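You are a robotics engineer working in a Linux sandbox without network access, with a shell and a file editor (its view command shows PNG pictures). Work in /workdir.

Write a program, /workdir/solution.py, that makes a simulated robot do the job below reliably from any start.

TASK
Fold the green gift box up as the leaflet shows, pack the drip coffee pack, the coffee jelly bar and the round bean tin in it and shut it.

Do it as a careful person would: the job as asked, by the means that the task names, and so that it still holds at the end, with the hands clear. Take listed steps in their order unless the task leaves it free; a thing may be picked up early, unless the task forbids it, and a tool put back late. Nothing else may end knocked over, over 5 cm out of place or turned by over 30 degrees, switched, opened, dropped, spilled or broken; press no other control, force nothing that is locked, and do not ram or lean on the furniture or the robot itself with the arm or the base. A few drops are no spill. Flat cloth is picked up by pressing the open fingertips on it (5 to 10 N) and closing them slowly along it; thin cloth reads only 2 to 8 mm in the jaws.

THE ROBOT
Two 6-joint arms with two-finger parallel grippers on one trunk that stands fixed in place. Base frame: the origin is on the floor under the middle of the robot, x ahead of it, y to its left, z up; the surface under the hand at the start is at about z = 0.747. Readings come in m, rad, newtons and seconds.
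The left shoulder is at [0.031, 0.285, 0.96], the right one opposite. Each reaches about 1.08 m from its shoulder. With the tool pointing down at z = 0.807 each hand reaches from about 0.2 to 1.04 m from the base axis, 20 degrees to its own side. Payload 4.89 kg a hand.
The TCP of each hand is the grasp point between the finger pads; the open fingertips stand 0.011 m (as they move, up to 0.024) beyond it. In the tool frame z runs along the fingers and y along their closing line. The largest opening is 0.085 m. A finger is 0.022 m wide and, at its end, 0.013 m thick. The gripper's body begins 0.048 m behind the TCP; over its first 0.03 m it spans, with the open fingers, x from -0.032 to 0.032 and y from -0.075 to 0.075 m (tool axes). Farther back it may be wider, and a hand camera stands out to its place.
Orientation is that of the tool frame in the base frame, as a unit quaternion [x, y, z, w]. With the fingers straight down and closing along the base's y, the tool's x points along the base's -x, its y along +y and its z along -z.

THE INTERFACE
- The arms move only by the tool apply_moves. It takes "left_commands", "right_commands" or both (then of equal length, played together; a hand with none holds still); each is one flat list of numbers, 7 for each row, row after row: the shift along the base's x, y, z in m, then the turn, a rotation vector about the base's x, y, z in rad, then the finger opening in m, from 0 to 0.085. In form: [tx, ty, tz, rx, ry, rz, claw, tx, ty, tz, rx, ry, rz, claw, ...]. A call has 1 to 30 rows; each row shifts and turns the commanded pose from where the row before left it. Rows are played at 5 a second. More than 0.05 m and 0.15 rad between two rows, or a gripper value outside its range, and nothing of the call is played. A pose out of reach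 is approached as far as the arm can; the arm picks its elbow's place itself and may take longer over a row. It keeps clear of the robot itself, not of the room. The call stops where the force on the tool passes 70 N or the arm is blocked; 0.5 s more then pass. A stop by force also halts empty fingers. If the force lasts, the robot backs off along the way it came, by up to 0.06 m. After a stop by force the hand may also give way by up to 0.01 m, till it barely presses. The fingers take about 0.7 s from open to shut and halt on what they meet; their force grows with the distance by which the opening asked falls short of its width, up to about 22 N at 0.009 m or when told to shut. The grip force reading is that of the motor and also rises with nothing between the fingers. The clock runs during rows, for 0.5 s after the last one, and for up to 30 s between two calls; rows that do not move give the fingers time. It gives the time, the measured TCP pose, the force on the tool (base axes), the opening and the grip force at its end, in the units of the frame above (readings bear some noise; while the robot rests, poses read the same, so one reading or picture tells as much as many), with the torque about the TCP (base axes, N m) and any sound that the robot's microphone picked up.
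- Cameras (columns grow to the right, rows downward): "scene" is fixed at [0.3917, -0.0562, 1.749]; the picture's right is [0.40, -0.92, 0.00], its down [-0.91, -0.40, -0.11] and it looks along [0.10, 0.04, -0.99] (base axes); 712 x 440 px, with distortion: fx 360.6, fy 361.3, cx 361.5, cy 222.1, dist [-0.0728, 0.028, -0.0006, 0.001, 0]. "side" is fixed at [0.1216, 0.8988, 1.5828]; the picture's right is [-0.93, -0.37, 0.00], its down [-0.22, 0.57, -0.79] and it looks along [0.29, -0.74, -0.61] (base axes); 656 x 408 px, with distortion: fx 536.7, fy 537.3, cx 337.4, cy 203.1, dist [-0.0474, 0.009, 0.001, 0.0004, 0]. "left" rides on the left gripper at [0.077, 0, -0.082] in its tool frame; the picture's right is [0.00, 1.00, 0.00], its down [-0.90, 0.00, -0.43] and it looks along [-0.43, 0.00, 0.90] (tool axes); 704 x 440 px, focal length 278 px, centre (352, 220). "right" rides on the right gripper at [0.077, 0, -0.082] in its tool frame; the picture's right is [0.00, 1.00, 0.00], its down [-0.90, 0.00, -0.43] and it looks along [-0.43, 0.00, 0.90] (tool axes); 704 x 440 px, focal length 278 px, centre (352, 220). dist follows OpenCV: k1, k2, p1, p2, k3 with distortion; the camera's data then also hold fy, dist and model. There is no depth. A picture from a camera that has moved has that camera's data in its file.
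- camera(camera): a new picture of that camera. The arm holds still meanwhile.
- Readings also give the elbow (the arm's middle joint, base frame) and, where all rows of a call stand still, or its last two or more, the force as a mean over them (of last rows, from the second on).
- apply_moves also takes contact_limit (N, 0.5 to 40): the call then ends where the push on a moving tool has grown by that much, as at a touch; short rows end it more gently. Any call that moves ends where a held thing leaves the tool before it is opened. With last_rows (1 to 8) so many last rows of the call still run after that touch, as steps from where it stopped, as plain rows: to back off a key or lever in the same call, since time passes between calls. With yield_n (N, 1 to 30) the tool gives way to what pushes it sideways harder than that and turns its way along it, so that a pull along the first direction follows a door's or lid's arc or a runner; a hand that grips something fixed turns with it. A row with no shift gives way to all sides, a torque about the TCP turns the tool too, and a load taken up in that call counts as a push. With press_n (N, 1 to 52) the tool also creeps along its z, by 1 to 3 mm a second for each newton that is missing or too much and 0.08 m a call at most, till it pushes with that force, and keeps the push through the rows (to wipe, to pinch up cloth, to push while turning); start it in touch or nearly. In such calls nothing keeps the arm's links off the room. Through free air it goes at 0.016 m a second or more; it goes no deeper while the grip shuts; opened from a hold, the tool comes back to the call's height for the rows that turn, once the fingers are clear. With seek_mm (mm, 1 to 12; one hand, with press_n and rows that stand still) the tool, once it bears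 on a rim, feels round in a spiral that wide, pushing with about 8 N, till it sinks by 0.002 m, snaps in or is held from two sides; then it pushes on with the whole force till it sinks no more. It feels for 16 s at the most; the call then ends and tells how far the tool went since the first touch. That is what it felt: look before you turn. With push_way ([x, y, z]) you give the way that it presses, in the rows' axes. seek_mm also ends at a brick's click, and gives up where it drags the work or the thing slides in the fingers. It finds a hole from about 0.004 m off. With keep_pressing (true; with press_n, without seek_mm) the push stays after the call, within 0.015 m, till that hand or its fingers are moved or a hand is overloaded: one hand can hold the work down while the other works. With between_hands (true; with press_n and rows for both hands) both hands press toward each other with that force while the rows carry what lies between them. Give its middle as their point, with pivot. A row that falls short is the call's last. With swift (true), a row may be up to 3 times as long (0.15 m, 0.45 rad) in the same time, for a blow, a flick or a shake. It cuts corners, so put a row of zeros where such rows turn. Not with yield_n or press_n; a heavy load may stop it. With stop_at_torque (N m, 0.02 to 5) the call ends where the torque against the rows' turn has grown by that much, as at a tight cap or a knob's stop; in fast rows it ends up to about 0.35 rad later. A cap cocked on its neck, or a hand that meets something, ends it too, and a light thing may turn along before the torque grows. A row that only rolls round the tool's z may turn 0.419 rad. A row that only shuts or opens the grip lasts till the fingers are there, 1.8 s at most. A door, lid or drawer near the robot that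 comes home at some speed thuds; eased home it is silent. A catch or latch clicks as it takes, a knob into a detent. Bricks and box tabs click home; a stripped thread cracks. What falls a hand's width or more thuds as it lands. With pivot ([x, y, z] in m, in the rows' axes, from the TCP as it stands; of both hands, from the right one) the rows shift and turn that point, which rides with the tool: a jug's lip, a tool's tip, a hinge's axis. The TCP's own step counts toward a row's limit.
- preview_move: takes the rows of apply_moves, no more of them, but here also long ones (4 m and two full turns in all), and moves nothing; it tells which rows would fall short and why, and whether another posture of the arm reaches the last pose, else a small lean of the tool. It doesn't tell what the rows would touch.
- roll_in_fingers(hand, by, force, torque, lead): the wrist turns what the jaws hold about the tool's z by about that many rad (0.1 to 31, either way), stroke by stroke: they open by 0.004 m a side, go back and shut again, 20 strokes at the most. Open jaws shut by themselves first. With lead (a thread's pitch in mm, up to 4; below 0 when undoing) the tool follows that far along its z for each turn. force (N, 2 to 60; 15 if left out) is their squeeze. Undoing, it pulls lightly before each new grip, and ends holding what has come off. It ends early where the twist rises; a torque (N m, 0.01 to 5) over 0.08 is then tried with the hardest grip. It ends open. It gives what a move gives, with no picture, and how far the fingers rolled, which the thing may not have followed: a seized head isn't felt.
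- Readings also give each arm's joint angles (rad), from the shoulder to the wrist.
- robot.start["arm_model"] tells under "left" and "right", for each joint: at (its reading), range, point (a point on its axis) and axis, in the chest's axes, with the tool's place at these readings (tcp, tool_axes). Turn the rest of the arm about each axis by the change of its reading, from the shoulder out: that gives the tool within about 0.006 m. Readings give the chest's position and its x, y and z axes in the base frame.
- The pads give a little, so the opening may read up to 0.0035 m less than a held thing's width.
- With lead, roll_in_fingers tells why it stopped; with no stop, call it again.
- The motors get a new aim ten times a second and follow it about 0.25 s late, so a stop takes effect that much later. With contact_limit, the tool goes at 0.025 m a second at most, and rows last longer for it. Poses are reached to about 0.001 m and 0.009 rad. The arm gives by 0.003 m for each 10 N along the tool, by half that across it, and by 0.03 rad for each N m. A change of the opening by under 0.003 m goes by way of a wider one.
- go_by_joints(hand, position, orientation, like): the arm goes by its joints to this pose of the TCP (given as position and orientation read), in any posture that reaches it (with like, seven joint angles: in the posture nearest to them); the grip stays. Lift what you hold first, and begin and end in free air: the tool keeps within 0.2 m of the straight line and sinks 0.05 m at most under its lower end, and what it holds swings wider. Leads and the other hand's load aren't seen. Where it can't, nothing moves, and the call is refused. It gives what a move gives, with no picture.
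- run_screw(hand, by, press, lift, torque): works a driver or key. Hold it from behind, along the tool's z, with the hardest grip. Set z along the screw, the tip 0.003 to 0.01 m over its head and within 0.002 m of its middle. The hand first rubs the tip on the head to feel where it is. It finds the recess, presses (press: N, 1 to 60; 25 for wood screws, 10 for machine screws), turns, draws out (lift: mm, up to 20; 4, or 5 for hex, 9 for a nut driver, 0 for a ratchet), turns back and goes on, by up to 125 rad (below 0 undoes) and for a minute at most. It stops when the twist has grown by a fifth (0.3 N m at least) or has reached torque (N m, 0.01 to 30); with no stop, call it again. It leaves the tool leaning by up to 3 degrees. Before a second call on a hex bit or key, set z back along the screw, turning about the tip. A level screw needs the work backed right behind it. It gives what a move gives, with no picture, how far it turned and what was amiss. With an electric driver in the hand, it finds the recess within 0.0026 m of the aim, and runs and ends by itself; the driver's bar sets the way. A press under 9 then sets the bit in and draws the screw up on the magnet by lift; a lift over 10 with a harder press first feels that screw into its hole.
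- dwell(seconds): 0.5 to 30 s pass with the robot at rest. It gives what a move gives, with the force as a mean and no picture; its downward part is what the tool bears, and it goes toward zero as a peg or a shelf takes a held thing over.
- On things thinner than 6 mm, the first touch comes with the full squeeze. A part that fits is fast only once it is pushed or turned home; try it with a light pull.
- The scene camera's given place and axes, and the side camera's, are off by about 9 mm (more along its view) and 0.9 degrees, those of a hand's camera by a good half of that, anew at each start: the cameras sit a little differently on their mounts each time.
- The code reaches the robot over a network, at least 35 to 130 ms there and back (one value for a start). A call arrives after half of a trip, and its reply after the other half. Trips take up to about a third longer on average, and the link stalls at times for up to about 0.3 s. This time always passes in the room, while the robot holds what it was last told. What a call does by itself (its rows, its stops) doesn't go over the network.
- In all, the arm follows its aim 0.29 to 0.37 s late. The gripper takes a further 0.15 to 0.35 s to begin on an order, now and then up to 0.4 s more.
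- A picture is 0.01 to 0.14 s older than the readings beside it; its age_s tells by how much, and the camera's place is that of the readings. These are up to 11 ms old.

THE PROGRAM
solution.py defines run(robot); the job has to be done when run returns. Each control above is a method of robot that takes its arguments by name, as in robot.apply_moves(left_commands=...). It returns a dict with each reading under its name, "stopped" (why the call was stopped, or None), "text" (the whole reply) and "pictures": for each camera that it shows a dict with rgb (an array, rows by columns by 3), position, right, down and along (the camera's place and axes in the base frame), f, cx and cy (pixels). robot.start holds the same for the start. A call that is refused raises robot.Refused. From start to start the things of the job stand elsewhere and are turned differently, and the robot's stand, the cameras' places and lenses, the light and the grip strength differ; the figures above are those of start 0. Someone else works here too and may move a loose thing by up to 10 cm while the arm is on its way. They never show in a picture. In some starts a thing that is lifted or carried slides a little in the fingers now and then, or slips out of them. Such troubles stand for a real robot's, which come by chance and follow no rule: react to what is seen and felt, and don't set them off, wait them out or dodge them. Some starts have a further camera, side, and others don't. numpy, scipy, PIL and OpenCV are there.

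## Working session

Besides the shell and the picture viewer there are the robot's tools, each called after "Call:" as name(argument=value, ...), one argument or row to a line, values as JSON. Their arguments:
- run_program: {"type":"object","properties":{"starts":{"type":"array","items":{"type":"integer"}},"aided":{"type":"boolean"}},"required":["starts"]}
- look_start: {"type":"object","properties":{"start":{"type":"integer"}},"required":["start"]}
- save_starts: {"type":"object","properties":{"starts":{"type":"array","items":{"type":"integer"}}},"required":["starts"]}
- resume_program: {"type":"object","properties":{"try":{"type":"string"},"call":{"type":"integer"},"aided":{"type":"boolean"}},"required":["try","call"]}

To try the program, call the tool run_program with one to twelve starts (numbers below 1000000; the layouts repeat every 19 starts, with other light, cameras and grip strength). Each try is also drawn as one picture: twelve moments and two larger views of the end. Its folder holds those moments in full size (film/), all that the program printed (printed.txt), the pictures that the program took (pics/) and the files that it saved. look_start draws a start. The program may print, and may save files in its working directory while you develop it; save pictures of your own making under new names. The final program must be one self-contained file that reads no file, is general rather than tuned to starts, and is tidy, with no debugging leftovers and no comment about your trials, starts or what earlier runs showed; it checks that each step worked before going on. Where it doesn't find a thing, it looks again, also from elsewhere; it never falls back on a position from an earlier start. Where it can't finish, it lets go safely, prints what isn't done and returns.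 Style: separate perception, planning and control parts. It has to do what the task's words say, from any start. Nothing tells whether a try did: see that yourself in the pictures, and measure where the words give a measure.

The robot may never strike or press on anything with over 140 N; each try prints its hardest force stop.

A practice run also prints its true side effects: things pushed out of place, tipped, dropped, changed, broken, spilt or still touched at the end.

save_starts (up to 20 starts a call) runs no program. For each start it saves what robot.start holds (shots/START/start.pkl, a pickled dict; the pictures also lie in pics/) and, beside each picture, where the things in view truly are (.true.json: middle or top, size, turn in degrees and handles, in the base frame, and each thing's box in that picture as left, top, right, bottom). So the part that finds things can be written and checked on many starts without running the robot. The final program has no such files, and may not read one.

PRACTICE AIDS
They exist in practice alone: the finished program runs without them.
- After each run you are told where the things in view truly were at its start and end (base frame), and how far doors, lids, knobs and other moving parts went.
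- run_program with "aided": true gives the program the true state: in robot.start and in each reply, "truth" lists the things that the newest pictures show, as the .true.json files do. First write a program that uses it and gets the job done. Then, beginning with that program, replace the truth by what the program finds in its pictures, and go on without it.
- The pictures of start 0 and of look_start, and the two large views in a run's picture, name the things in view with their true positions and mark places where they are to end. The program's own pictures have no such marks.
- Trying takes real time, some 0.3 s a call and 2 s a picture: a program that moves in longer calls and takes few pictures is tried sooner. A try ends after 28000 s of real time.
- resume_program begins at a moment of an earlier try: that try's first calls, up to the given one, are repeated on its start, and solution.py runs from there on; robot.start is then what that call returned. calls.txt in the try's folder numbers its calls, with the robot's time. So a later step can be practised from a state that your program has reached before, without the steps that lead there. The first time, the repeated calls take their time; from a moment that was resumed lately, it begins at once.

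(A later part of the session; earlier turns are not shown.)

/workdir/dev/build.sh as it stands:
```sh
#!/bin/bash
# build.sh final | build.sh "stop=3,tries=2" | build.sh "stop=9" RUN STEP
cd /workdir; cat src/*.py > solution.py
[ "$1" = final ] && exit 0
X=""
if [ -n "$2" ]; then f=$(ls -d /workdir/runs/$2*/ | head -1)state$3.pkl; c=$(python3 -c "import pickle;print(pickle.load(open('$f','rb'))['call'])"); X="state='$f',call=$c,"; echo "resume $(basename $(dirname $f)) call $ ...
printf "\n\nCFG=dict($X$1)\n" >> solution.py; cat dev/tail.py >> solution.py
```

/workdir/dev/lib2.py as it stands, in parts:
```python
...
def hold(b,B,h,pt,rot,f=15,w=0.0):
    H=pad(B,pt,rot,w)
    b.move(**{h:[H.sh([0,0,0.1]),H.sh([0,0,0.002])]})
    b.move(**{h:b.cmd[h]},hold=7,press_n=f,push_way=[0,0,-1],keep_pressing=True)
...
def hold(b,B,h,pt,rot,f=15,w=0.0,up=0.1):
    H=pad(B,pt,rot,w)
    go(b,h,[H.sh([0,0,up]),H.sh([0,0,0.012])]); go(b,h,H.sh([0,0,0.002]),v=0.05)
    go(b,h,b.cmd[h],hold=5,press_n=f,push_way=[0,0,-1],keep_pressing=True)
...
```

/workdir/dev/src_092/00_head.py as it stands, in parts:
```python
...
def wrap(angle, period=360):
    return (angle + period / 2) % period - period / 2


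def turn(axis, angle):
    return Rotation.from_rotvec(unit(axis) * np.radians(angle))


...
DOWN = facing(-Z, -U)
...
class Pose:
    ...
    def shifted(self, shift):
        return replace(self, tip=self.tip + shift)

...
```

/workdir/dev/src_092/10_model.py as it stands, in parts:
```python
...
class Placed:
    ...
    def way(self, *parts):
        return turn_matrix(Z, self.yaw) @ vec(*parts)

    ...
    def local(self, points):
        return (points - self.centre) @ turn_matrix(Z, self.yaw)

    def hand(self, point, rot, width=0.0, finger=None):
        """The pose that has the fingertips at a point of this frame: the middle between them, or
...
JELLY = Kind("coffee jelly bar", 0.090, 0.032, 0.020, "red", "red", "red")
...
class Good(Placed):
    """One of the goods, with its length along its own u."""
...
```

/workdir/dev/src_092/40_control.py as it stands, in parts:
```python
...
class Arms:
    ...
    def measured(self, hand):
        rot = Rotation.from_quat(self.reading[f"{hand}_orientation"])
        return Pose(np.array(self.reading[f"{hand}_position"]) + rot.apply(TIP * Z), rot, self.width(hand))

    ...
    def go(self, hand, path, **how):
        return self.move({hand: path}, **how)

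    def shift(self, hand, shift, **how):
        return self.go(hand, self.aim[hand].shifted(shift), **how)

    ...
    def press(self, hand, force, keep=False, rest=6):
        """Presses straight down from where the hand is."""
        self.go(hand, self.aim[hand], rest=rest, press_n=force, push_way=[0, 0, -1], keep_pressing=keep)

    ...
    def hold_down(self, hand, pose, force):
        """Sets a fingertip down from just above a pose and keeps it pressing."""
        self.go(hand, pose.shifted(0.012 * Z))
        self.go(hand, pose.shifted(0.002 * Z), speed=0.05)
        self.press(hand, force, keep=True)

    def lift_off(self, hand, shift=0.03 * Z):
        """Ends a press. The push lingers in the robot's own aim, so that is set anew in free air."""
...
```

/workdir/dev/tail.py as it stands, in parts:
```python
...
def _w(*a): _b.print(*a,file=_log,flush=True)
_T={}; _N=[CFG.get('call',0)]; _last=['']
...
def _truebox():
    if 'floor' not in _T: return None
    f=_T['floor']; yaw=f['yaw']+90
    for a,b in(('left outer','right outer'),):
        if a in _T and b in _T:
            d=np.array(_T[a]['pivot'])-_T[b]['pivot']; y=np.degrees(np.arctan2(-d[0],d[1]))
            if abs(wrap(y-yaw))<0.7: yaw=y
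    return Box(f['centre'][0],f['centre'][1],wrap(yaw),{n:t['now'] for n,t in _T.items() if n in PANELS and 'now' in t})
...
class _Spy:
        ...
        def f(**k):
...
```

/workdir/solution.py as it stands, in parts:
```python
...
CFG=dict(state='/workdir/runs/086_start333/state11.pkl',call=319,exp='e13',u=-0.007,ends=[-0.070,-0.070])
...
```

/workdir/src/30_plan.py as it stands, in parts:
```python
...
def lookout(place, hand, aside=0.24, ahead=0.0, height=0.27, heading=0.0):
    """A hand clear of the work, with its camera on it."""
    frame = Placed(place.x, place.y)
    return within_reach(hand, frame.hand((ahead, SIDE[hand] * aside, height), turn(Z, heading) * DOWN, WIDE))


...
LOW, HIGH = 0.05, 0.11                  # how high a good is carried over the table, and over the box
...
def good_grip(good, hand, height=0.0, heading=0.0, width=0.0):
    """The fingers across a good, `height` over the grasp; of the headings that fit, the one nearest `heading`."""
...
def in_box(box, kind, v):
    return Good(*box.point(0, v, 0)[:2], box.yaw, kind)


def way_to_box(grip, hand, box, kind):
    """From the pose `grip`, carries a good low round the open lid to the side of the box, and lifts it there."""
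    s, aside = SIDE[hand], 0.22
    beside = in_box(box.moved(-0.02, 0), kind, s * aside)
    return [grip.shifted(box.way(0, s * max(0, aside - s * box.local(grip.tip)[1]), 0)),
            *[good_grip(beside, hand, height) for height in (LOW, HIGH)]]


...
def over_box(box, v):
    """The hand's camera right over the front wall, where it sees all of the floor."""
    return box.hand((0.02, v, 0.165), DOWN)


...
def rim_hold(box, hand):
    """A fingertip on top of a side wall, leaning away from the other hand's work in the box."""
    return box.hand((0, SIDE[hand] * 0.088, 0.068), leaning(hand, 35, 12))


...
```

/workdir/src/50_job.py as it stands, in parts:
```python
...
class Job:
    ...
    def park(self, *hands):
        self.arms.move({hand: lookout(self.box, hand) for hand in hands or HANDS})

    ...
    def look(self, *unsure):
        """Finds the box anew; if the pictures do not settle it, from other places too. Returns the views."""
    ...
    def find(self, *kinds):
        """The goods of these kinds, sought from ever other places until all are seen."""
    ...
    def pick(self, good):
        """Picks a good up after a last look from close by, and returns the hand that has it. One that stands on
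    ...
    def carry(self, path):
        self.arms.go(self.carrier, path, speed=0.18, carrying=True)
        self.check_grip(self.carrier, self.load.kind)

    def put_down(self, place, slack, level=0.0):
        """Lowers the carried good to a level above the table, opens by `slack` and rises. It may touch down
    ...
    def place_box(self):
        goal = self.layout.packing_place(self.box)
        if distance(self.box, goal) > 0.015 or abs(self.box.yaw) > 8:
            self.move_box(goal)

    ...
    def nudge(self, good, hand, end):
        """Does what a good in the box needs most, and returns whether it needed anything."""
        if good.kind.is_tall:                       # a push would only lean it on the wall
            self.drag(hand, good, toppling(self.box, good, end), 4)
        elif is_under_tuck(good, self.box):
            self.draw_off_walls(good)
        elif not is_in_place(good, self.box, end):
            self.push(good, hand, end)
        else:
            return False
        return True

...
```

```bash
cd /workdir && grep -E "^(TRIAL|==|!!|ABOVE)|>>|GOOD|drag:" runs/095_start333/log.txt | cut -c1-160 | sed 's/draw_off_walls/dow/g' | tail -70
```

```text
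GOOD 355 bean none
  361 555s drag:1673<dow:1686 R[0,-1,0]w0.4 
  362 557s drag:1674<dow:1686 R[-1,-1,0]w0.4 
  363 559s drag:1675<dow:1686 R[0,0,4]w0.4 
  364 561s drag:1676<dow:1686 R[0,-1,3]w0.4 jel=(657,-10,12,-177,0)
  365 562s drag:1677<dow:1686 R[0,0,-1]w0.4 
  366 563s drag:1677<dow:1686 R[1,0,1]w0.4 
GOOD 373 coffee none
GOOD 373 jelly (658,-10,3) q0.32 e(0.5,-0.3,0)
GOOD 373 bean none
TRIAL cleared box(654,54,3) u0 v-64 y0 e80.4 f-45.0
TRIAL before box(654,54,3) u0 v-64 y0 e80.4 f-45.0
TRIAL before box(654,52,3) u1 v-68 y0 e84.2 f-44.4
TRIAL shoved box(654,51,3) u1 v-69 y0 e85.2 f-44.5
GOOD 389 coffee none
GOOD 389 jelly (659,-18,2) q0.64 e(0.5,0.0,-0)
GOOD 389 bean none
  395 602s drag:1673<dow:1686 R[0,0,0]w0.0 
  396 604s drag:1674<dow:1686 R[0,0,1]w0.0 
  397 606s drag:1675<dow:1686 R[0,0,2]w0.0 y=50
  398 608s drag:1676<dow:1686 R[0,0,0]w0.0 
  399 609s drag:1677<dow:1686 R[-1,0,-1]w0.0 
  400 610s drag:1677<dow:1686 R[0,0,-2]w0.0 
GOOD 407 coffee none
GOOD 407 jelly (660,-19,2) q0.72 e(2.2,-0.7,-1)
GOOD 407 bean none
  413 630s drag:1673<dow:1686 R[0,0,0]w0.3 
  414 631s drag:1674<dow:1686 R[0,0,0]w0.3 
  415 634s drag:1675<dow:1686 R[1,0,2]w0.3 
  416 635s drag:1676<dow:1686 R[0,1,1]w0.3 
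  417 636s drag:1677<dow:1686 R[0,0,0]w0.3 
  418 637s drag:1677<dow:1686 R[0,0,-1]w0.3 
GOOD 425 coffee none
GOOD 425 jelly (662,-18,2) q0.76 e(4.1,-0.5,-0)
GOOD 425 bean none
  431 655s drag:1673<dow:1686 R[0,0,-1]w0.1 
  432 657s drag:1674<dow:1686 R[0,0,0]w0.1 
  433 659s drag:1675<dow:1686 R[1,-2,3]w0.1 
  434 661s drag:1676<dow:1686 R[0,0,3]w0.1 jel=(658,-14,12,-177,0)
  435 662s drag:1677<dow:1686 R[0,-1,0]w0.1 
  436 663s drag:1677<dow:1686 R[0,0,-1]w0.1 
GOOD 443 coffee none
GOOD 443 jelly (660,-15,5) q0.51 e(1.5,-1.2,2)
GOOD 443 bean none
  449 684s drag:1673<dow:1686 R[0,0,0]w0.1 
  450 685s drag:1674<dow:1686 R[0,0,1]w0.1 
  451 687s drag:1675<dow:1686 R[1,0,2]w0.1 
  452 689s drag:1676<dow:1686 R[-1,0,-1]w0.1 
  453 690s drag:1677<dow:1686 R[0,0,-1]w0.1 
  454 691s drag:1677<dow:1686 R[0,0,1]w0.1 
GOOD 461 coffee none
GOOD 461 jelly (661,-16,2) q0.45 e(3.2,-1.8,-1)
GOOD 461 bean none
  467 710s drag:1673<dow:1686 R[0,0,0]w0.0 
  468 711s drag:1674<dow:1686 R[0,-2,1]w0.0 
  469 714s drag:1675<dow:1686 R[1,-1,2]w0.0 
  470 715s drag:1676<dow:1686 R[-2,0,2]w0.0 
  471 716s drag:1677<dow:1686 R[0,0,-1]w0.0 
  472 717s drag:1677<dow:1686 R[1,0,0]w0.0 
GOOD 479 coffee none
GOOD 479 jelly (660,-17,4) q0.40 e(2.1,-0.9,1)
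GOOD 479 bean none
  485 736s drag:1673<dow:1686 R[0,0,0]w0.0 
  486 738s drag:1674<dow:1686 R[0,2,1]w0.0 
  487 740s drag:1675<dow:1686 R[-2,2,3]w0.0 
  488 742s drag:1676<dow:1686 R[-1,0,3]w0.0 jel=(658,-14,14,-177,7)
  489 743s drag:1677<dow:1686 R[0,0,0]w0.0 jel=(658,-15,12,-177,0)
  490 744s drag:1677<dow:1686 R[0,0,-1]w0.0 
TRIAL cleared box(655,48,3) u-0 v-63 y0 e79.2 f-45.2
!! END
```

```bash
cd /workdir && sed -n 32,40p dev/model.py; cat > dev/e14.py <<'E'
# drag trials on a jelly flush against the right wall
arms=job.arms
def true(K=JELLY):
    b=_truebox(); t=_T[K.name]; return b,Good(*t['centre'][:2],b.yaw+wrap(t['yaw']-b.yaw,180),K)
job.place_box(); job.park(); K=JELLY; h=job.pick(job.find(K)[0]); job.carry(way_to_box(arms.aim[h],h,job.box,K)); job.look()
s=in_box(job.box,K,-0.022); job.carry([good_grip(s,h,z) for z in (HIGH,0.075)]); job.put_down(s,0.005,0.0015); arms.go(h,over_box(job.box,0)); job.look(); job.park(); job.look()
def note(tag,arms=arms,true=true):
    b,g=true(); p=b.local(arms.measured('right').tip)*1e3; f=arms.reading['right_force']
    return f' {tag}[tip v{p[1]:.1f} z{p[2]:.1f} F{f[2]:.0f} jel {b.local(g.centre)[1]*1e3:.0f} box {b.y*1e3:.0f}]'
for N,vt,lean,dist in CFG['trials']:
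    b,g=true(); l=b.local(g.centre)
    if l[1]>-0.0675:
        a=b.hand((l[0],l[1]+0.035,0.013),DOWN); z=b.hand((l[0],-0.0705+0.016+0.0113,0.013),DOWN)
        arms.go('right',[a.shifted(0.1*Z),a.shifted(0.02*Z)]); arms.go('right',[a,z,z,z.shifted(b.way(0,0.004,0))],speed=0.05); arms.go('right',[a.shifted(0.1*Z),lookout(b,'right')])
    b,g=true(); l=b.local(g.centre); hold=rim_hold(b,'left')
    arms.go('left',hold.shifted(0.1*Z)); arms.hold_down('left',hold,12)
    b,g=true(); top=b.hand((l[0],-vt,0.0215),turn(U,-lean)*DOWN)
    arms.go('right',[top.shifted(a*Z) for a in (0.1,0.02)],rest=1); s=note('above')
    arms.go('right',top.shifted(0.002*Z),contact_limit=4); s+=note('down')
    arms.press('right',N); s+=note('pressed')
    arms.shift('right',b.way(0,dist,0),speed=0.03,rest=3,press_n=N,push_way=[0,0,-1]); s+=note('dragged')
    arms.lift_off('right',HIGH*Z); arms.lift_off('left',0.1*Z); job.park(); _w('TRIAL',N,vt,lean,s)
_w('!! END')
E
: > log.txt; dev/build.sh "exp='e14',trials=[(3,.064,20,.01),(6,.064,20,.01),(10,.064,20,.01),(3,.070,28,.01),(6,.070,28,.01),(10,.070,28,.01),(6,.058,8,.01),(6,.064,20,.01),(15,.070,28,.01)]" 086_start333 11
```

```text
def hand_boxes(w):
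    e=TIP-ext(w); B={}
    for s,n in((1,'+'),(-1,'-')):
        y=lambda a,b: sorted((s*a,s*b))
        B['tip'+n]=((-.011,.011),y(w/2,w/2+.0065),(e,e+.038)); B['fin'+n]=((-.011,.011),y(w/2,w/2+.013),(e+.007,e+.044))
        B['knu'+n]=((-.014,.014),y(w/2,min(.075,w/2+.031)),(e+.044,.075))
    B['link']=((-.0195,.0195),(-.075,.075),(.061,.1)) ; B['body']=((-.037,.037),(-.045,.045),(.085,.3))
    B['cam']=((.037,.095),(-.025,.025),(.095,.16)); B['box']=((-.06,-.037),(-.03,.03),(.105,.16))
    return B
resume 086_start333 call 319
```

Call:
resume_program(
  try="086_start333",
  call=319,
  aided=true,
)

```text
start 333: the program ran to its end; ended at 516 s after 17 calls; force stops 0; side effects: none; picture: runs/096_start333/film.png
truly, at the start (base frame, m): green gift box middle [0.677, -0.052, 0.748], turned -98.0 degrees; drip coffee pack middle [0.665, 0.262, 0.758], turned 97.0 degrees; green gift box inside top [0.681, -0.052, 0.749], turned -98.0 degrees; coffee jelly bar middle [0.722, 0.346, 0.757], turned -180.0 degrees; round bean tin middle [0.62, -0.37, 0.758], turned -73.0 degrees; green gift box right front ear middle [0.575, -0.151, 0.748], turned to -0.0 degrees (shut 90.0, open 0.0); green gift box right outer wall middle [0.659, -0.173, 0.748], turned to -0.0 degrees (shut 90.0, open 0.0); green gift box right wall top middle [0.654, -0.207, 0.748], turned to 0.0 degrees (shut 90.0, open 0.0); green gift box front wall middle [0.59, -0.039, 0.748], turned to 0.0 degrees (shut 90.0, open 0.0); green gift box right inner wall middle [0.649, -0.241, 0.748], turned to 0.0 degrees (shut 90.0, open 0.0); green gift box right back ear middle [0.746, -0.176, 0.748], turned to 0.0 degrees (shut 90.0, open 0.0); green gift box left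 inner wall middle [0.705, 0.137, 0.748], turned to 0.0 degrees (shut 90.0, open 0.0); green gift box left front ear middle [0.608, 0.073, 0.748], turned to -0.0 degrees (shut 90.0, open 0.0); green gift box left wall top middle [0.7, 0.104, 0.748], turned to 0.0 degrees (shut 90.0, open 0.0); green gift box back wall middle [0.764, -0.065, 0.748], turned to -0.0 degrees (shut 90.0, open 0.0); green gift box left outer wall middle [0.695, 0.07, 0.748], turned to -0.0 degrees (shut 90.0, open 0.0)
truly, at the end (base frame, m): green gift box middle [0.654, 0.058, 0.748], turned -88.0 degrees; drip coffee pack middle [0.814, 0.295, 0.758], turned 180.0 degrees; green gift box inside top [0.658, 0.058, 0.749], turned -88.0 degrees; coffee jelly bar middle [0.634, 0.201, 0.757], turned -178.0 degrees; round bean tin middle [0.62, -0.37, 0.758], turned -73.0 degrees; green gift box lid middle [0.719, 0.061, 0.867], turned to -0.5 degrees (shut 90.0, open 0.0); green gift box tuck flap middle [0.726, 0.061, 0.95], turned to 0.2 degrees (shut 90.0, open 0.0); green gift box right wall top middle [0.658, -0.03, 0.812], turned to 88.7 degrees (shut 90.0, open 0.0); green gift box left wall top middle [0.65, 0.147, 0.812], turned to 88.2 degrees (shut 90.0, open 0.0); green gift box front wall middle [0.598, 0.056, 0.78], turned to 89.2 degrees (shut 90.0, open 0.0); green gift box back wall middle [0.713, 0.061, 0.78], turned to 85.9 degrees (shut 90.0, open 0.0); green gift box right lid wing middle [0.724, -0.045, 0.868], turned to -0.9 degrees (shut 90.0, open 0.0); green gift box left lid wing middle [0.715, 0.168, 0.868], turned to 0.3 degrees (shut 90.0, open 0.0); green gift box right inner wall middle [0.658, -0.028, 0.781], turned to 90.6 degrees (shut 90.0, open 0.0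); green gift box right outer wall middle [0.658, -0.033, 0.78], turned to 89.6 degrees (shut 90.0, open 0.0); green gift box left inner wall middle [0.651, 0.144, 0.781], turned to 91.1 degrees (shut 90.0, open 0.0)
truly, parts that move: green gift box right front ear turns from 90 (shut) to 0 (open) degrees: -0 at the start, -0 to 89.5 on the way, 89.5 at the end; green gift box right outer wall turns from 90 (shut) to 0 (open) degrees: -0 at the start, -0 to 89.6 on the way, 89.6 at the end; green gift box right wall top turns from 90 (shut) to 0 (open) degrees: 0 at the start, 0 to 88.7 on the way, 88.7 at the end; green gift box front wall turns from 90 (shut) to 0 (open) degrees: 0 at the start, 0 to 89.2 on the way, 89.2 at the end; green gift box right inner wall turns from 90 (shut) to 0 (open) degrees: 0 at the start, 0 to 90.6 on the way, 90.6 at the end; green gift box right back ear turns from 90 (shut) to 0 (open) degrees: 0 at the start, 0 to 89.5 on the way, 89.5 at the end; green gift box left inner wall turns from 90 (shut) to 0 (open) degrees: 0 at the start, 0 to 91.1 on the way, 91.1 at the end; green gift box left front ear turns from 90 (shut) to 0 (open) degrees: -0 at the start, -0 to 89.5 on the way, 89.5 at the end
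```

```bash
cd /workdir && grep -E "^(TRIAL|==|!!|ABOVE)|>>" runs/096_start333/log.txt | cut -c1-260 | tail -40
```

```text
   >> heard: thud
   >> stopped in row 8 (left hand): the held thing left the tool; the commanded pose is now the measured one
!! CRASH Traceback (most recent call last):
```

```bash
cd /workdir; ls; ls dev; cat dev/e14.py; cat dev/build.sh; wc -l src/*.py
```

```text
__pycache__
dev
log.txt
pics
runs
shots
solution.py
src
start0
build.sh
cam.py
chk.py
dr.sh
dry.py
e1.py
e10.py
e11.py
e12.py
e13.py
e14.py
e2.py
e3.py
e4.py
e5.py
e6.py
e7.py
e8.py
e9.py
ed.py
end.py
final_057.py
final_061.py
final_072.py
final_078.py
final_084.py
final_089.py
final_092.py
goods.py
inbox.py
inbox2.py
inpics.py
l.sh
last.sh
lib0.py
lib1.py
lib2.py
lint.py
lk.py
m.png
m072.png
m2.png
m343.pkl
mm.py
model.py
mont.py
off.py
ortho.png
peaks.py
reach.py
s.sh
scenes0.png
scenes1.png
scenes2.png
scenes3.png
src_046
src_055
src_057
src_061
src_072
src_078
src_082
src_084
src_089
src_092
st.sh
steps.py
steps2.py
steps3.py
steps4.py
sum.py
t_343.py
t_inbox.py
t_mask.py
t_outline.py
t_shots.py
t_tumbled.py
t_tumbled2.py
t_unsure.py
tail.py
# drag trials on a jelly flush against the right wall
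arms=job.arms
def true(K=JELLY):
    b=_truebox(); t=_T[K.name]; return b,Good(*t['centre'][:2],b.yaw+wrap(t['yaw']-b.yaw,180),K)
job.place_box(); job.park(); K=JELLY; h=job.pick(job.find(K)[0]); job.carry(way_to_box(arms.aim[h],h,job.box,K)); job.look()
s=in_box(job.box,K,-0.022); job.carry([good_grip(s,h,z) for z in (HIGH,0.075)]); job.put_down(s,0.005,0.0015); arms.go(h,over_box(job.box,0)); job.look(); job.park(); job.look()
def note(tag,arms=arms,true=true):
    b,g=true(); p=b.local(arms.measured('right').tip)*1e3; f=arms.reading['right_force']
    return f' {tag}[tip v{p[1]:.1f} z{p[2]:.1f} F{f[2]:.0f} jel {b.local(g.centre)[1]*1e3:.0f} box {b.y*1e3:.0f}]'
for N,vt,lean,dist in CFG['trials']:
    b,g=true(); l=b.local(g.centre)
    if l[1]>-0.0675:
        a=b.hand((l[0],l[1]+0.035,0.013),DOWN); z=b.hand((l[0],-0.0705+0.016+0.0113,0.013),DOWN)
        arms.go('right',[a.shifted(0.1*Z),a.shifted(0.02*Z)]); arms.go('right',[a,z,z,z.shifted(b.way(0,0.004,0))],speed=0.05); arms.go('right',[a.shifted(0.1*Z),lookout(b,'right')])
    b,g=true(); l=b.local(g.centre); hold=rim_hold(b,'left')
    arms.go('left',hold.shifted(0.1*Z)); arms.hold_down('left',hold,12)
    b,g=true(); top=b.hand((l[0],-vt,0.0215),turn(U,-lean)*DOWN)
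    arms.go('right',[top.shifted(a*Z) for a in (0.1,0.02)],rest=1); s=note('above')
    arms.go('right',top.shifted(0.002*Z),contact_limit=4); s+=note('down')
    arms.press('right',N); s+=note('pressed')
    arms.shift('right',b.way(0,dist,0),speed=0.03,rest=3,press_n=N,push_way=[0,0,-1]); s+=note('dragged')
    arms.lift_off('right',HIGH*Z); arms.lift_off('left',0.1*Z); job.park(); _w('TRIAL',N,vt,lean,s)
_w('!! END')
#!/bin/bash
# build.sh final | build.sh "stop=3,tries=2" | build.sh "stop=9" RUN STEP
cd /workdir; cat src/*.py > solution.py
[ "$1" = final ] && exit 0
X=""
if [ -n "$2" ]; then f=$(ls -d /workdir/runs/$2*/ | head -1)state$3.pkl; c=$(python3 -c "import pickle;print(pickle.load(open('$f','rb'))['call'])"); X="state='$f',call=$c,"; echo "resume $(basename $(dirname $f)) call $c"; fi
printf "\n\nCFG=dict($X$1)\n" >> solution.py; cat dev/tail.py >> solution.py
   97 src/00_head.py
  184 src/10_model.py
  360 src/20_vision.py
  407 src/30_plan.py
  110 src/40_control.py
  666 src/50_job.py
   13 src/60_run.py
 1837 total
```

```bash
cd /workdir; cat src/50_job.py
```

```text
# ======================================================================================
# The job
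# ======================================================================================

PINCHED = 0.0008                        # an opening over this has card between the fingers
LID_PARTS = ("back", "lid", "tuck", "left wing", "right wing")


def strip_parts(hand):
    return tuple(f"{hand} {part}" for part in ("outer", "bridge", "inner"))


def check(condition, trouble):
    if not condition:
        raise Mishap(trouble)


class Job:
    """The steps of the job. Each checks its own result and raises Mishap if it is not there."""

    def __init__(self, robot):
        self.arms, self.eyes = Arms(robot), Eyes(robot)
        self.box = self.layout = None
        self.holder = None              # the hand that pinches the front wall
        self.carrier = None             # the hand that carries a good
        self.load = None                # that good, where it lay
        self.slots = SLOTS              # where the goods go in the box
        self.fallen = set()             # the kinds that may have tumbled, since carrying them went wrong
        self.clicks_before = {}         # side -> the clicks heard before its wall was first rolled over

    def steps(self):
        """What each step is to do, its action, and the folds that it may change."""
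        ears = {hand: (f"{hand} front ear", f"{hand} back ear", "back") for hand in HANDS}
        return [
            ("find the blank", self.survey, ()),
            ("move the goods out of the way", self.clear_table, ()),
            ("raise the front wall", self.raise_front, ("front",)),
            ("slide the blank into place", self.place_blank, ("front",)),
            ("fold the front and back walls", self.fold_walls, ("front", "back")),
            *[(f"fold the {hand} ears in", partial(self.fold_ears, hand), ears[hand]) for hand in ("right", "left")],
            *[(f"raise the {hand} wall", partial(self.raise_side, hand), strip_parts(hand)) for hand in HANDS],
            *[(f"roll the {hand} wall over", partial(self.roll_side, hand), strip_parts(hand)) for hand in HANDS],
            ("slide the box into place", self.place_box, ()),
            *[(f"pack the {kind.name}", partial(self.pack, kind), ()) for kind in GOODS],
            ("make room for the lid's flaps", self.clear_walls, ()),
            ("fold the lid's wings and tuck flap", self.fold_flaps, LID_PARTS),
            ("shut the lid", self.shut_lid, LID_PARTS),
        ]

    def attempt(self, action, folds, tries=6):
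        for tried in range(tries):
            try:
                if tried:
                    self.withdraw()
                if tried and self.layout is not None:
                    self.look(*folds)
                return action()
            except Mishap as mishap:
                print(f"Trouble: {mishap}.")
        raise Mishap("it failed at every try")

    # ---- Looking, and getting about

    def park(self, *hands):
        self.arms.move({hand: lookout(self.box, hand) for hand in hands or HANDS})

    def free_hands(self):
        return [hand for hand in HANDS if self.arms.aim[hand].tip[2] > TABLE + 0.22 and hand != self.carrier]

    def expect(self, folds):
        self.box = self.box.changed(folds)

    def look(self, *unsure):
        """Finds the box anew; if the pictures do not settle it, from other places too. Returns the views."""
        views = []
        for elsewhere in (None, (0.16, -0.05, 0.33), (0.3, 0.05, 0.36)):
            if elsewhere and self.free_hands():
                self.arms.move({hand: lookout(self.box, hand, *elsewhere) for hand in self.free_hands()})
            views = self.eyes.views() + views[:3]
            for view in views[:3]:
                view.keep_to(self.layout.backdrop)
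            for far in (False, True):
                box, agreement, doubt = fit_box(views, self.box, unsure, far)
                if agreement > 0.55 and doubt < 0.002:
                    self.box = box
                    return views
        raise Mishap("the box was not seen as it should be")

    def close_in(self, plan):
        """Takes the hands to the poses that `plan` gives for the box, and follows the box if it has been moved."""
        for _ in range(4):
            known = self.box
            self.arms.move(plan(known))
            self.look()
            if distance(known, self.box) < 0.007 and abs(known.yaw - self.box.yaw) < 3:
                self.box = known
                return
            self.arms.move({hand: self.arms.aim[hand].shifted(0.08 * Z) for hand in plan(known)})
        raise Mishap("the box does not stay where it is")

    def withdraw(self):
        """Lets go of everything, a carried good where it came from, and takes both hands up and clear.
        A move that fails does not keep the next from being tried."""
        arms = self.arms
        if self.carrier:
            self.fallen.add(self.load.kind)
        for hand in HANDS:
            if hand == self.carrier and arms.width(hand) > 0.01:
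                with suppress(Mishap):
                    back = good_grip(self.load, hand, HIGH, arms.aim[hand].heading)
                    arms.go(hand, [arms.at_level(hand, back.tip[2]), back, back.shifted((LOW - HIGH) * Z)])
                    arms.shift(hand, -(LOW + 0.001) * Z, contact_limit=4)
            if arms.aim[hand].tip[2] < TABLE + 0.22:
                with suppress(Mishap):
                    if arms.width(hand) > PINCHED:
                        arms.grip(hand, min(WIDE, arms.width(hand) + 0.015))
                    arms.lift_off(hand, arms.aim[hand].rot.apply(-0.06 * Z))
                with suppress(Mishap):
                    arms.go(hand, within_reach(hand, arms.at_level(hand, max(TABLE + 0.25, arms.aim[hand].tip[2]))))
        self.holder = self.carrier = None
        if self.box is not None:
            self.park()

    def hold_front(self, hand, wall, **style):
        """Pinches the front wall and brings it to an angle; `style` goes to front_grip."""
        arms = self.arms
        if self.holder != hand:
            self.let_front_go()
            angle, width = max(70, self.box.value("front")), 0.04 if self.box.value("front") > 70 else 0.06
            self.close_in(lambda box: {hand: [front_grip(box, hand, angle, 0, width, **{**style, "height": height})
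                                              for height in (0.16, 0.1)]})
            arms.go(hand, front_grip(self.box, hand, angle, 0, width, **style), speed=0.1)
            arms.grip(hand, 0.0)
            self.holder = hand
        arms.go(hand, front_grip(self.box, hand, wall, **style), speed=0.1)
        self.check_hold()
        self.expect({"front": wall})
        self.look()

    def check_hold(self):
        check(self.arms.width(self.holder) > PINCHED, "the front wall is not between the fingers")

    def let_front_go(self):
        if self.holder is not None:
            hand, self.holder = self.holder, None
            self.arms.grip(hand, 0.04)
            self.arms.shift(hand, self.arms.aim[hand].rot.apply(-0.07 * Z))
            self.arms.shift(hand, 0.08 * Z)
            self.park(hand)

    # ---- The table

    def survey(self):
        """Finds the blank, and from views of it all round learns the cameras' errors and the free table."""
        blank = find_blank(self.eyes.first_views()) if self.box is None else None
        for place in (Placed(0.6, 0.0), Placed(0.45, 0.15), Placed(0.7, -0.1)):
            if blank is None:
                self.arms.move({hand: lookout(place, hand, 0.3, height=0.33) for hand in HANDS})
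                blank = find_blank(self.eyes.views())
        check(blank is not None, "the blank was not seen")
        self.box, middle, views = blank, Placed(*blank.point(0.05, 0, 0)[:2]), []
        for hand in HANDS:
            for heading in (65, -65):
                self.arms.move({hand: lookout(middle, hand, 0.03, 0, 0.24, heading * SIDE[hand]),
                                OTHER[hand]: lookout(middle, OTHER[hand], 0.33, -0.03, 0.3)}, spin=42)
                views += self.eyes.views(hand, *([OTHER[hand]] if heading > 0 else []))
        self.park()
        views += self.eyes.views(*self.eyes.mounts)
        blank = self.eyes.calibrate(views)
        check(blank is not None, "the views of the blank do not agree")
        self.box, self.layout = blank, Layout(find_table(views, blank), blank)

    def find(self, *kinds):
        """The goods of these kinds, sought from ever other places until all are seen."""
        found = {}
        for elsewhere in (None, (0.42, 0, 0.3), (0.3, 0.15, 0.3), (0.12, -0.1, 0.33)):
            if elsewhere:
                self.arms.move({hand: lookout(self.box, hand, *elsewhere) for hand in self.free_hands()})
            views = self.eyes.views()
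            found = {kind: found.get(kind) or find_good(views, kind, self.layout.table, kind in self.fallen)
                     for kind in kinds}
            if all(found.values()):
                return list(found.values())
        raise Mishap("not seen: " + ", ".join(kind.name for kind, good in found.items() if good is None))

    def pick(self, good):
        """Picks a good up after a last look from close by, and returns the hand that has it. One that stands on
        its edge is laid flat first."""
        arms, kind = self.arms, good.kind
        hand, height, heading = "left" if good.y > self.box.y else "right", 0.15, 0.0
        for _ in range(8):
            arms.go(hand, good_grip(good, hand, height, heading, WIDE))
            heading = arms.aim[hand].heading
            known, good = good, find_good(self.eyes.views(hand), kind, around(good, 0.16), kind in self.fallen)
            check(good is not None, f"the {kind.name} is not where it was")
            check(has_room(good, self.box, 0.07), f"the {kind.name} lies too near the box")
            if height < 0.1 and distance(known, good) < 0.005:
                if not good.kind.is_tall:
                    break
                arms.grip(hand, 0.0)
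                arms.go(hand, tipping(good, hand, heading, self.box, self.layout.table), speed=0.05)
            if height < 0.1:
                arms.go(hand, good_grip(known, hand, 0.15, heading, WIDE))
            height = 0.05 if distance(known, good) < 0.03 and height > 0.1 else 0.15
        else:
            raise Mishap(f"the {kind.name} does not stay where it is")
        width = good.kind.width + 0.02
        arms.go(hand, good_grip(good, hand, 0.025, heading, width), rest=1)
        touched = arms.go(hand, good_grip(good, hand, 0, heading, width), contact_limit=6)
        check(not touched, f"the fingers met something beside the {kind.name}")
        arms.grip(hand, 0.0)
        self.check_grip(hand, good.kind)
        self.carrier, self.load = hand, good
        self.carry(good_grip(good, hand, LOW, heading))
        return hand

    def check_grip(self, hand, kind):
        check(abs(self.arms.width(hand) - kind.width) < 0.005, f"the {kind.name} is not in the fingers")

    def carry(self, path):
        self.arms.go(self.carrier, path, speed=0.18, carrying=True)
        self.check_grip(self.carrier, self.load.kind)

    def put_down(self, place, slack, level=0.0):
        """Lowers the carried good to a level above the table, opens by `slack` and rises. It may touch down
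        early if it has slid in the fingers, or if they meet another good."""
        arms, hand = self.arms, self.carrier
        arms.go(hand, good_grip(place, hand, level - 0.001), contact_limit=4, carrying=True)
        above = arms.measured(hand).tip[2] - good_grip(place, hand).tip[2]
        check(above < 0.035, f"the {place.kind.name} does not go down")
        self.carrier = None
        arms.grip(hand, place.kind.width + slack)
        arms.go(hand, good_grip(place, hand, 0.04, width=place.kind.width + slack), speed=0.1)
        arms.go(hand, good_grip(place, hand, 0.12, width=place.kind.width + slack))

    def clear_table(self):
        """Parks the goods that lie where the blank or the fingers will pass."""
        for _ in range(6):
            goods, zone = self.find(*GOODS), self.layout.keep_clear(self.box)
            in_the_way = [good for good in goods if (footprint(good, 0.005) & zone).any()]
            if not in_the_way:
                return
            good = max(in_the_way, key=lambda good: distance(good, self.box))
            place = self.layout.parking_place(good, [other for other in goods if other is not good], zone)
            check(place is not None, f"there is no room for the {good.kind.name}")
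            self.carry(good_grip(place, self.pick(good), LOW))
            self.put_down(place, 0.02)
            self.park()
            self.look()
        raise Mishap("the goods are still in the way")

    # ---- The front and the back wall

    def raise_front(self):
        """Lifts the flat wall by its edge, then pushes it up from below; the other hand holds the floor."""
        if self.box.value("front") > 40:
            return
        arms = self.arms
        hand = "left" if sin(self.box.yaw) < 0.1 else "right"
        other, v = OTHER[hand], LIFT_V * SIDE[hand] * (1 if cos(self.box.yaw) > 0 else -1)
        self.close_in(lambda box: {hand: edge_finger(box, v, -0.135, 0.08),
                                   other: floor_hold(box, other, v).shifted(0.08 * Z)})
        for _ in range(5):
            arms.hold_down(other, floor_hold(self.box, other, v), 13)
            if self.box.value("front") >= 13:
                break
            # A first small lift leaves the edge a little above the table, where the finger's face can carry it.
            top, rests_at = (0.02, 3) if self.box.value("front") < 2 else (0.042, 22)
            arms.go(hand, edge_finger(self.box, v, -FRONT_U - 0.005, 0.012))
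            arms.go(hand, edge_finger(self.box, v, -FRONT_U - 0.005, -0.004), speed=0.03, rest=1)
            arms.go(hand, edge_ramp(self.box, v, top), speed=0.03)
            arms.wait(4)
            arms.go(hand, edge_finger(self.box, v, -0.135, 0.06))
            arms.lift_off(other, 0.015 * Z)
            self.box = self.box.moved(0.007, 0).changed({"front": rests_at})
            self.look("front")
        else:
            raise Mishap("the front wall's edge did not come up")
        arms.go(hand, wall_push(self.box, v), speed=0.1)
        arms.wait(3)
        arms.shift(hand, self.box.way(-0.03, 0, 0.06))
        arms.lift_off(other)
        arms.move({side: arms.aim[side].shifted(0.1 * Z) for side in HANDS})
        self.park()
        self.expect({"front": 52})
        self.look("front")
        check(self.box.value("front") > 40, "the front wall did not stay up")

    def place_blank(self):
        """Slides and turns the blank by its front wall to where both hands can work on it."""
        goal = self.layout.folding_place(self.box)
        route = self.layout.route(self.box, goal)
        hand = "left" if np.mean([stop.point(-FLOOR_U, 0, 0)[1] for stop in route]) > goal.y else "right"
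< truncated lines 294-371 >
...     arms.go(other, level.turned(turn(box.way(1, 0, 0), s * 8), box.point(0, -s * FLOOR_V, 0)), speed=0.1)
        arms.go(hand, arc((0.14, 8), (0.12, 10)), speed=0.1)
        arms.go(other, level, speed=0.1)
        # The finger keeps near the strip's free end until that is steeper than the hand, or it jams on a knuckle.
        rise = arc((0.11, 15), (0.107, 25), (0.104, 42), (0.09, 58), (0.07, 70), (0.054, 79), (0.047, 91, 38))
        arms.go(hand, rise, speed=0.1)
        arms.wait(5)
        arms.go(hand, rise[-2:1:-1] + arc((0.14, 20), (0.2, 35)))
        self.park(hand)
        self.expect({f"{hand} outer": 48})
        self.look(f"{hand} outer")
        check(self.box.value(f"{hand} outer") > 35, f"the {hand} wall did not stay up")

    def square_walls(self, hand):
        """With the front wall pinched upright, draws the back wall upright by its ear and keeps both ears down."""
        arms, box = self.arms, self.box
        arms.go(hand, [box.hand((-0.02, SIDE[hand] * 0.17, 0.22), DOWN, 0.068),
                       *[ear_press(box, hand, u, z) for u, z in ((0, 0.2), (0.02, 0.1), (0.033, 0.078))]])
        arms.go(hand, ear_press(box, hand, 0.033, 0.069), speed=0.05)
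        arms.press(hand, 4)
        for _ in range(3):
            arms.shift(hand, box.way(-0.012, 0, 0), speed=0.02, rest=3, press_n=5, push_way=[0, 0, -1])
        arms.press(hand, 12, keep=True, rest=8)
        pressed_to = arms.measured(hand).tip[2] - ear_press(box, hand, 0, EAR_TOP).tip[2]
        check(-0.006 < pressed_to < 0.003, f"the {hand} ears are not held down")
        self.expect({"back": 86})

    def roll_side(self, hand):
        """Rolls a side strip over the ears and presses its tabs home. The ears pass under it only while the front
        and the back wall stand upright, which the other hand sees to until one side is locked."""
        arms, other = self.arms, OTHER[hand]
        locked = self.box.value(f"{other} inner") > 70
        self.hold_front("left" if locked else hand, 89)
        if not locked:
            self.square_walls(other)
            self.let_front_go()
        clicks, box = self.clicks_before.setdefault(hand, arms.clicks), self.box

        def path(*stops):
            return [roll_finger(box, hand, *stop) for stop in stops]

        arms.go(hand, path((0.24, 0.14), (0.21, 0.075)))
        arms.go(hand, path((0.18, 0.078), (0.145, 0.102), (0.11, 0.115), (0.085, 0.112), (0.065, 0.098), (0.055, 0.08),
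                           (0.055, 0.06)), speed=0.08)
        arms.go(hand, path((0.058, 0.045, 0.036), (0.064, 0.03, 0.029)), speed=0.05)
        for stop in path((0.072, 0.018, 0.02), (0.080, 0.014, 0.012), (0.084, 0.014, 0.008), (0.0865, 0.014, 0.003)):
            arms.go(hand, stop, speed=0.03, rest=3)
        check(arms.width(hand) < 0.011, f"the {hand} inner wall did not come flat")
        arms.go(hand, path((0.074, 0.014, 0.03)), rest=2)
        arms.go(hand, path((0.074, 0.09, 0.03), (0.09, 0.11, 0.03)))
        arms.go(hand, rim_press(box, hand, 0.09), rest=2)
        arms.go(hand, rim_press(box, hand, 0.072), speed=0.05)
        for force in (8, 16, 25):
            if force == 8 or arms.clicks < clicks + 2:
                arms.press(hand, force)
        arms.lift_off(hand)
        if not locked:
            arms.lift_off(other, 0.05 * Z)
            arms.shift(other, box.way(-0.03, SIDE[other] * 0.03, 0.06))
        self.let_front_go()
        self.park()
        self.expect(dict.fromkeys((*strip_parts(hand), f"{hand} front ear", f"{hand} back ear"), 90))
        check(arms.clicks >= clicks + 2, f"the {hand} tabs did not click home")
        self.look("back")

    def place_box(self):
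        goal = self.layout.packing_place(self.box)
        if distance(self.box, goal) > 0.015 or abs(self.box.yaw) > 8:
            self.move_box(goal)

    def move_box(self, goal):
        """Slides the folded box by the top of its front wall, above any goods in it."""
        self.hold_front("left", 89, height=0.042)
        self.slide([goal])
        self.look()
        check(distance(self.box, goal) < 0.02, "the box did not arrive")

    # ---- Packing and shutting

    def pack(self, kind):
        """Sets a good down in the box where the fingers have room, and slides it to its place."""
        hand, v, nudges = "left", 0.0, 0
        for _ in range(8):
            good = self.find_inside(hand, v, kind).get(kind)
            if good is None:
                self.park()
                good, = self.find(kind)
                if is_in_box(good, self.box):       # it lies on another good, which leaves the lid room enough
                    return
                hand, v = self.bring(good), self.slots[kind][0]
                continue
            if kind == GOODS[0]:
                self.slots = slots_from(good, self.box)
            v, nudges = self.slots[kind][1], nudges + 1
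            if nudges > 5 or not self.nudge(good, hand, v):
                self.park(hand)
                return
        raise Mishap(f"the {kind.name} is not in the box")

    def find_inside(self, hand, v, *kinds):
        """Kind -> good, for those that are seen in the box. It takes two views to tell how a fallen one lies."""
        views = []
        for place in (-0.05, 0.05) if self.fallen.intersection(kinds) else (v,):
            self.arms.go(hand, over_box(self.box, place), rest=1)
            views += [view for view in self.look() if view.name == hand]
        goods = {kind: find_good(views, kind, around(self.box, FLOOR_V), kind in self.fallen, 0.12) for kind in kinds}
        return {kind: good for kind, good in goods.items() if good is not None and is_in_box(good, self.box)}

    def bring(self, good):
        """Takes a good from the table into the box, and returns the hand that did it."""
        kind = good.kind
        if not has_room(good, self.box):
            self.move_box(away_from(good, self.box))
            good, = self.find(kind)
        hand = self.pick(good)
        self.carry(way_to_box(self.arms.aim[hand], hand, self.box, self.load.kind))
        self.look()
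        slot = in_box(self.box, self.load.kind, self.slots[kind][0])
        self.carry([good_grip(slot, hand, height) for height in (HIGH, 0.075)])
        self.put_down(slot, 0.005, BETWEEN if kind == TIN else 2 * HALF_CARD)
        return hand

    def nudge(self, good, hand, end):
        """Does what a good in the box needs most, and returns whether it needed anything."""
        if good.kind.is_tall:                       # a push would only lean it on the wall
            self.drag(hand, good, toppling(self.box, good, end), 4)
        elif is_under_tuck(good, self.box):
            self.draw_off_walls(good)
        elif not is_in_place(good, self.box, end):
            self.push(good, hand, end)
        else:
            return False
        return True

    def push(self, good, hand, end):
        arms, (first, last, back) = self.arms, good_push(self.box, good, end)
        arms.go(hand, [first.shifted(back + above * Z) for above in (0.08, 0.015)], speed=0.15, rest=1)
        if not arms.go(hand, first.shifted(back), contact_limit=5):
            arms.go(hand, [first, last, last, last.shifted(back), last.shifted(back + 0.02 * Z)], speed=0.04)
        arms.go(hand, arms.at_level(hand, first.tip[2] + HIGH))

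    def drag(self, hand, good, shift, force):
        """Takes a good's top along under a fingertip."""
        arms, top = self.arms, good_top(self.box, good)
        arms.go(hand, [top.shifted(above * Z) for above in (0.1, 0.025)], rest=1)
        arms.go(hand, top.shifted(0.002 * Z), contact_limit=4)
        arms.press(hand, force)
        arms.shift(hand, shift, speed=0.03, rest=3, press_n=force, push_way=[0, 0, -1])
        arms.lift_off(hand, HIGH * Z)

    def draw_off_walls(self, good):
        """Drags a good away from the walls. The other hand holds the box, which would slide instead."""
        arms, hand = self.arms, "left" if self.box.local(good.centre)[1] > 0 else "right"
        other, hold = OTHER[hand], rim_hold(self.box, OTHER[hand])
        self.park()
        arms.go(other, hold.shifted(0.1 * Z))
        arms.hold_down(other, hold, 12)
        self.drag(hand, good, way_off_walls(good, self.box), 3)
        arms.lift_off(other, 0.1 * Z)
        self.park()

    def clear_walls(self):
        """Looks at all goods once more, since one that came later may have pushed another against a wall."""
        for _ in range(6):
            goods = self.find_inside("left", 0.0, *GOODS).values()
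            in_the_way = [good for good in goods if is_under_tuck(good, self.box) or is_under_wing(good, self.box)]
            if not in_the_way:
                break
            self.draw_off_walls(in_the_way[0])
        self.park()

    def fold_flaps(self):
        if lid_angle(self.box) < 15:
            self.place_box()
        if self.box.value("tuck") < 45:
            self.fold_wings()
        else:
            self.clamp_lid()
        self.fold_tuck()

    def fold_wings(self):
        """Folds both wings in and leads them between the side walls, where they stay. Ends with the lid clamped."""
        arms = self.arms
        wings = {hand: self.box.value(f"{hand} wing") for hand in HANDS}
        wings = {hand: 93 if wing > FOLDED else wing for hand, wing in wings.items()}
        self.close_in(lambda box: {hand: way_to_wing(box, hand, wings[hand]) for hand in HANDS})
        box = self.box

        def both(stops, **how):
            arms.move({hand: [wing_fork(state, hand, wings[hand] if wing is None else wing, width)
                              for state, wing, width in stops] for hand in HANDS}, **how)

        def leave(hand):
            fork = partial(wing_fork, with_lid(box, AJAR - 1), hand, 93, 0.03)
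            arms.go(hand, fork(aside=0.001), rest=2)
            arms.go(hand, fork(aside=0.008), speed=0.05)
            arms.go(hand, [fork(0.04, 0.008), fork(0.055, 0.09)], speed=0.12)

        both([(box, None, 0.04)], speed=0.1)
        if lid_angle(box) > 15 and min(wings.values()) < FOLDED:
            both([(box, None, 0.0)], rest=3)
            both([(with_lid(box, shut), None, 0.0) for shut in np.linspace(lid_angle(box), 0, 6)], speed=0.08)
            box = with_lid(box, 0)
        both([(box, None, 0.005)], rest=3)
        inward = [wing for wing in (20, 40, 60, 80, 100, 94) if wing > min(wings.values())]
        both([(box, wing, 0.005) for wing in inward], speed=0.1, spin=34)
        both([(box, 94, 0.0)], rest=3)
        check(all(arms.width(hand) > PINCHED for hand in HANDS), "a wing is not between the fingers")
        if lid_angle(box) < 40:
            both([(with_lid(box, shut), 93, 0.0) for shut in np.linspace(lid_angle(box), 59, 7)[1:]], speed=0.08)
            arms.wait(8)
            box = with_lid(box, 59)
        both([(with_lid(box, shut), 93, 0.0) for shut in np.linspace(lid_angle(box), AJAR - 1, 4)[1:]], speed=0.08)
        leave("left")
        self.box = with_lid(box, AJAR, **{"left wing": 87, "right wing": 93})
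        self.look()
        self.box = with_lid(self.box, AJAR)
        self.clamp_lid()
        leave("right")
        self.expect({"right wing": 87})
        self.look("right wing")
        check(self.box.value("right wing") > FOLDED, "the right wing is outside its wall")

    def clamp_lid(self):
        """The left hand holds the lid still, leaving room for the tuck flap's swing."""
        arms, clamp = self.arms, partial(lid_clamp, self.box, "left")
        arms.go("left", [clamp(0.13), clamp(0.06)])
        arms.go("left", clamp(0), speed=0.06)
        arms.grip("left", WING_DEPTH - 0.008)
        self.check_clamp()

    def check_clamp(self):
        check(self.arms.width("left") > WING_DEPTH - 0.006, "the lid and its left wing are not between the fingers")

    def fold_tuck(self):
        """Folds the tuck flap far enough to set its crease. The finger stays on it when the lid is let go."""
        arms, box, start = self.arms, with_lid(self.box, AJAR), self.box.value("tuck")
        arms.go("right", [tuck_finger(box, "right", start, gap=0.04).shifted(box.way(0, -0.13, 0.02)),
                          tuck_finger(box, "right", start, gap=0.03)])
        arms.go("right", [tuck_finger(box, "right", tuck, back=25 if tuck > 100 else 20)
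                          for tuck in (start, 10, 30, 50, 70, 90, 110, 125, 135) if tuck >= start], speed=0.08)
        arms.wait(7)
        arms.go("right", [tuck_finger(box, "right", tuck, 0.037) for tuck in (115, 95)], speed=0.08)
        self.check_clamp()
        arms.grip("left", 0.072)
        arms.shift("left", arms.aim["left"].rot.apply(-0.12 * Z), speed=0.1)
        self.park("left")
        self.box = with_lid(box, 37, tuck=97)
        self.look()

    def shut_lid(self):
        """Swings the tuck flap's edge in behind the front wall and, without letting go, presses the lid down.
        Only a flap that is inside keeps the lid from springing up again."""
        arms, hand = self.arms, "right"
        path = lid_closing(self.box, hand)
        if hand in self.free_hands():
            astride = path[0].opened(WIDE)
            arms.go(hand, [astride.shifted(astride.rot.apply(-away * Z)) for away in (0.08, 0.03)])
            arms.go(hand, astride, speed=0.05)
            arms.grip(hand, path[0].width)
        arms.go(hand, path, speed=0.04, spin=15)
        arms.wait(8)
        arms.shift(hand, 0.08 * Z)
        self.park()
        arms.wait(3)
        self.box = with_lid(self.box, 90, **dict.fromkeys(LID_PARTS[2:], 88))
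        self.look("lid", "tuck", "left wing", "right wing")
        check(min(lid_angle(self.box), self.box.value("tuck")) > 77, "the lid is not shut with its tuck flap inside")
        check(all(self.box.value(f"{side} wing") > FOLDED for side in HANDS), "a wing is outside its wall")
        self.square_box()
        self.press_lid_home(hand)

    def square_box(self):
        """Brings the back wall upright, which may lean out a little, by a light squeeze against the front wall."""
        arms = self.arms

        def stops(gap, *heights):
            return {hand: [wall_stop(self.box, hand, gap).shifted(above * Z) for above in heights] for hand in HANDS}

        arms.move(stops(0.02, 0.12, 0))
        arms.move(stops(-0.001, 0), contact_limit=6)
        arms.wait(5)
        arms.move(stops(0.02, 0, 0.12), speed=0.1)
        self.park()

    def press_lid_home(self, hand):
        """The last few degrees do not show in the pictures, so they are felt."""
        arms, level = self.arms, lid_edge(self.box)
        arms.go(hand, [level.shifted(above * Z) for above in (0.1, 0.03)])
        arms.go(hand, level, contact_limit=15)
        above = arms.measured(hand).tip[2] - level.tip[2]
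        arms.shift(hand, 0.08 * Z)
        self.park(hand)
        check(above < 0.003, "something keeps the lid from coming level")
```

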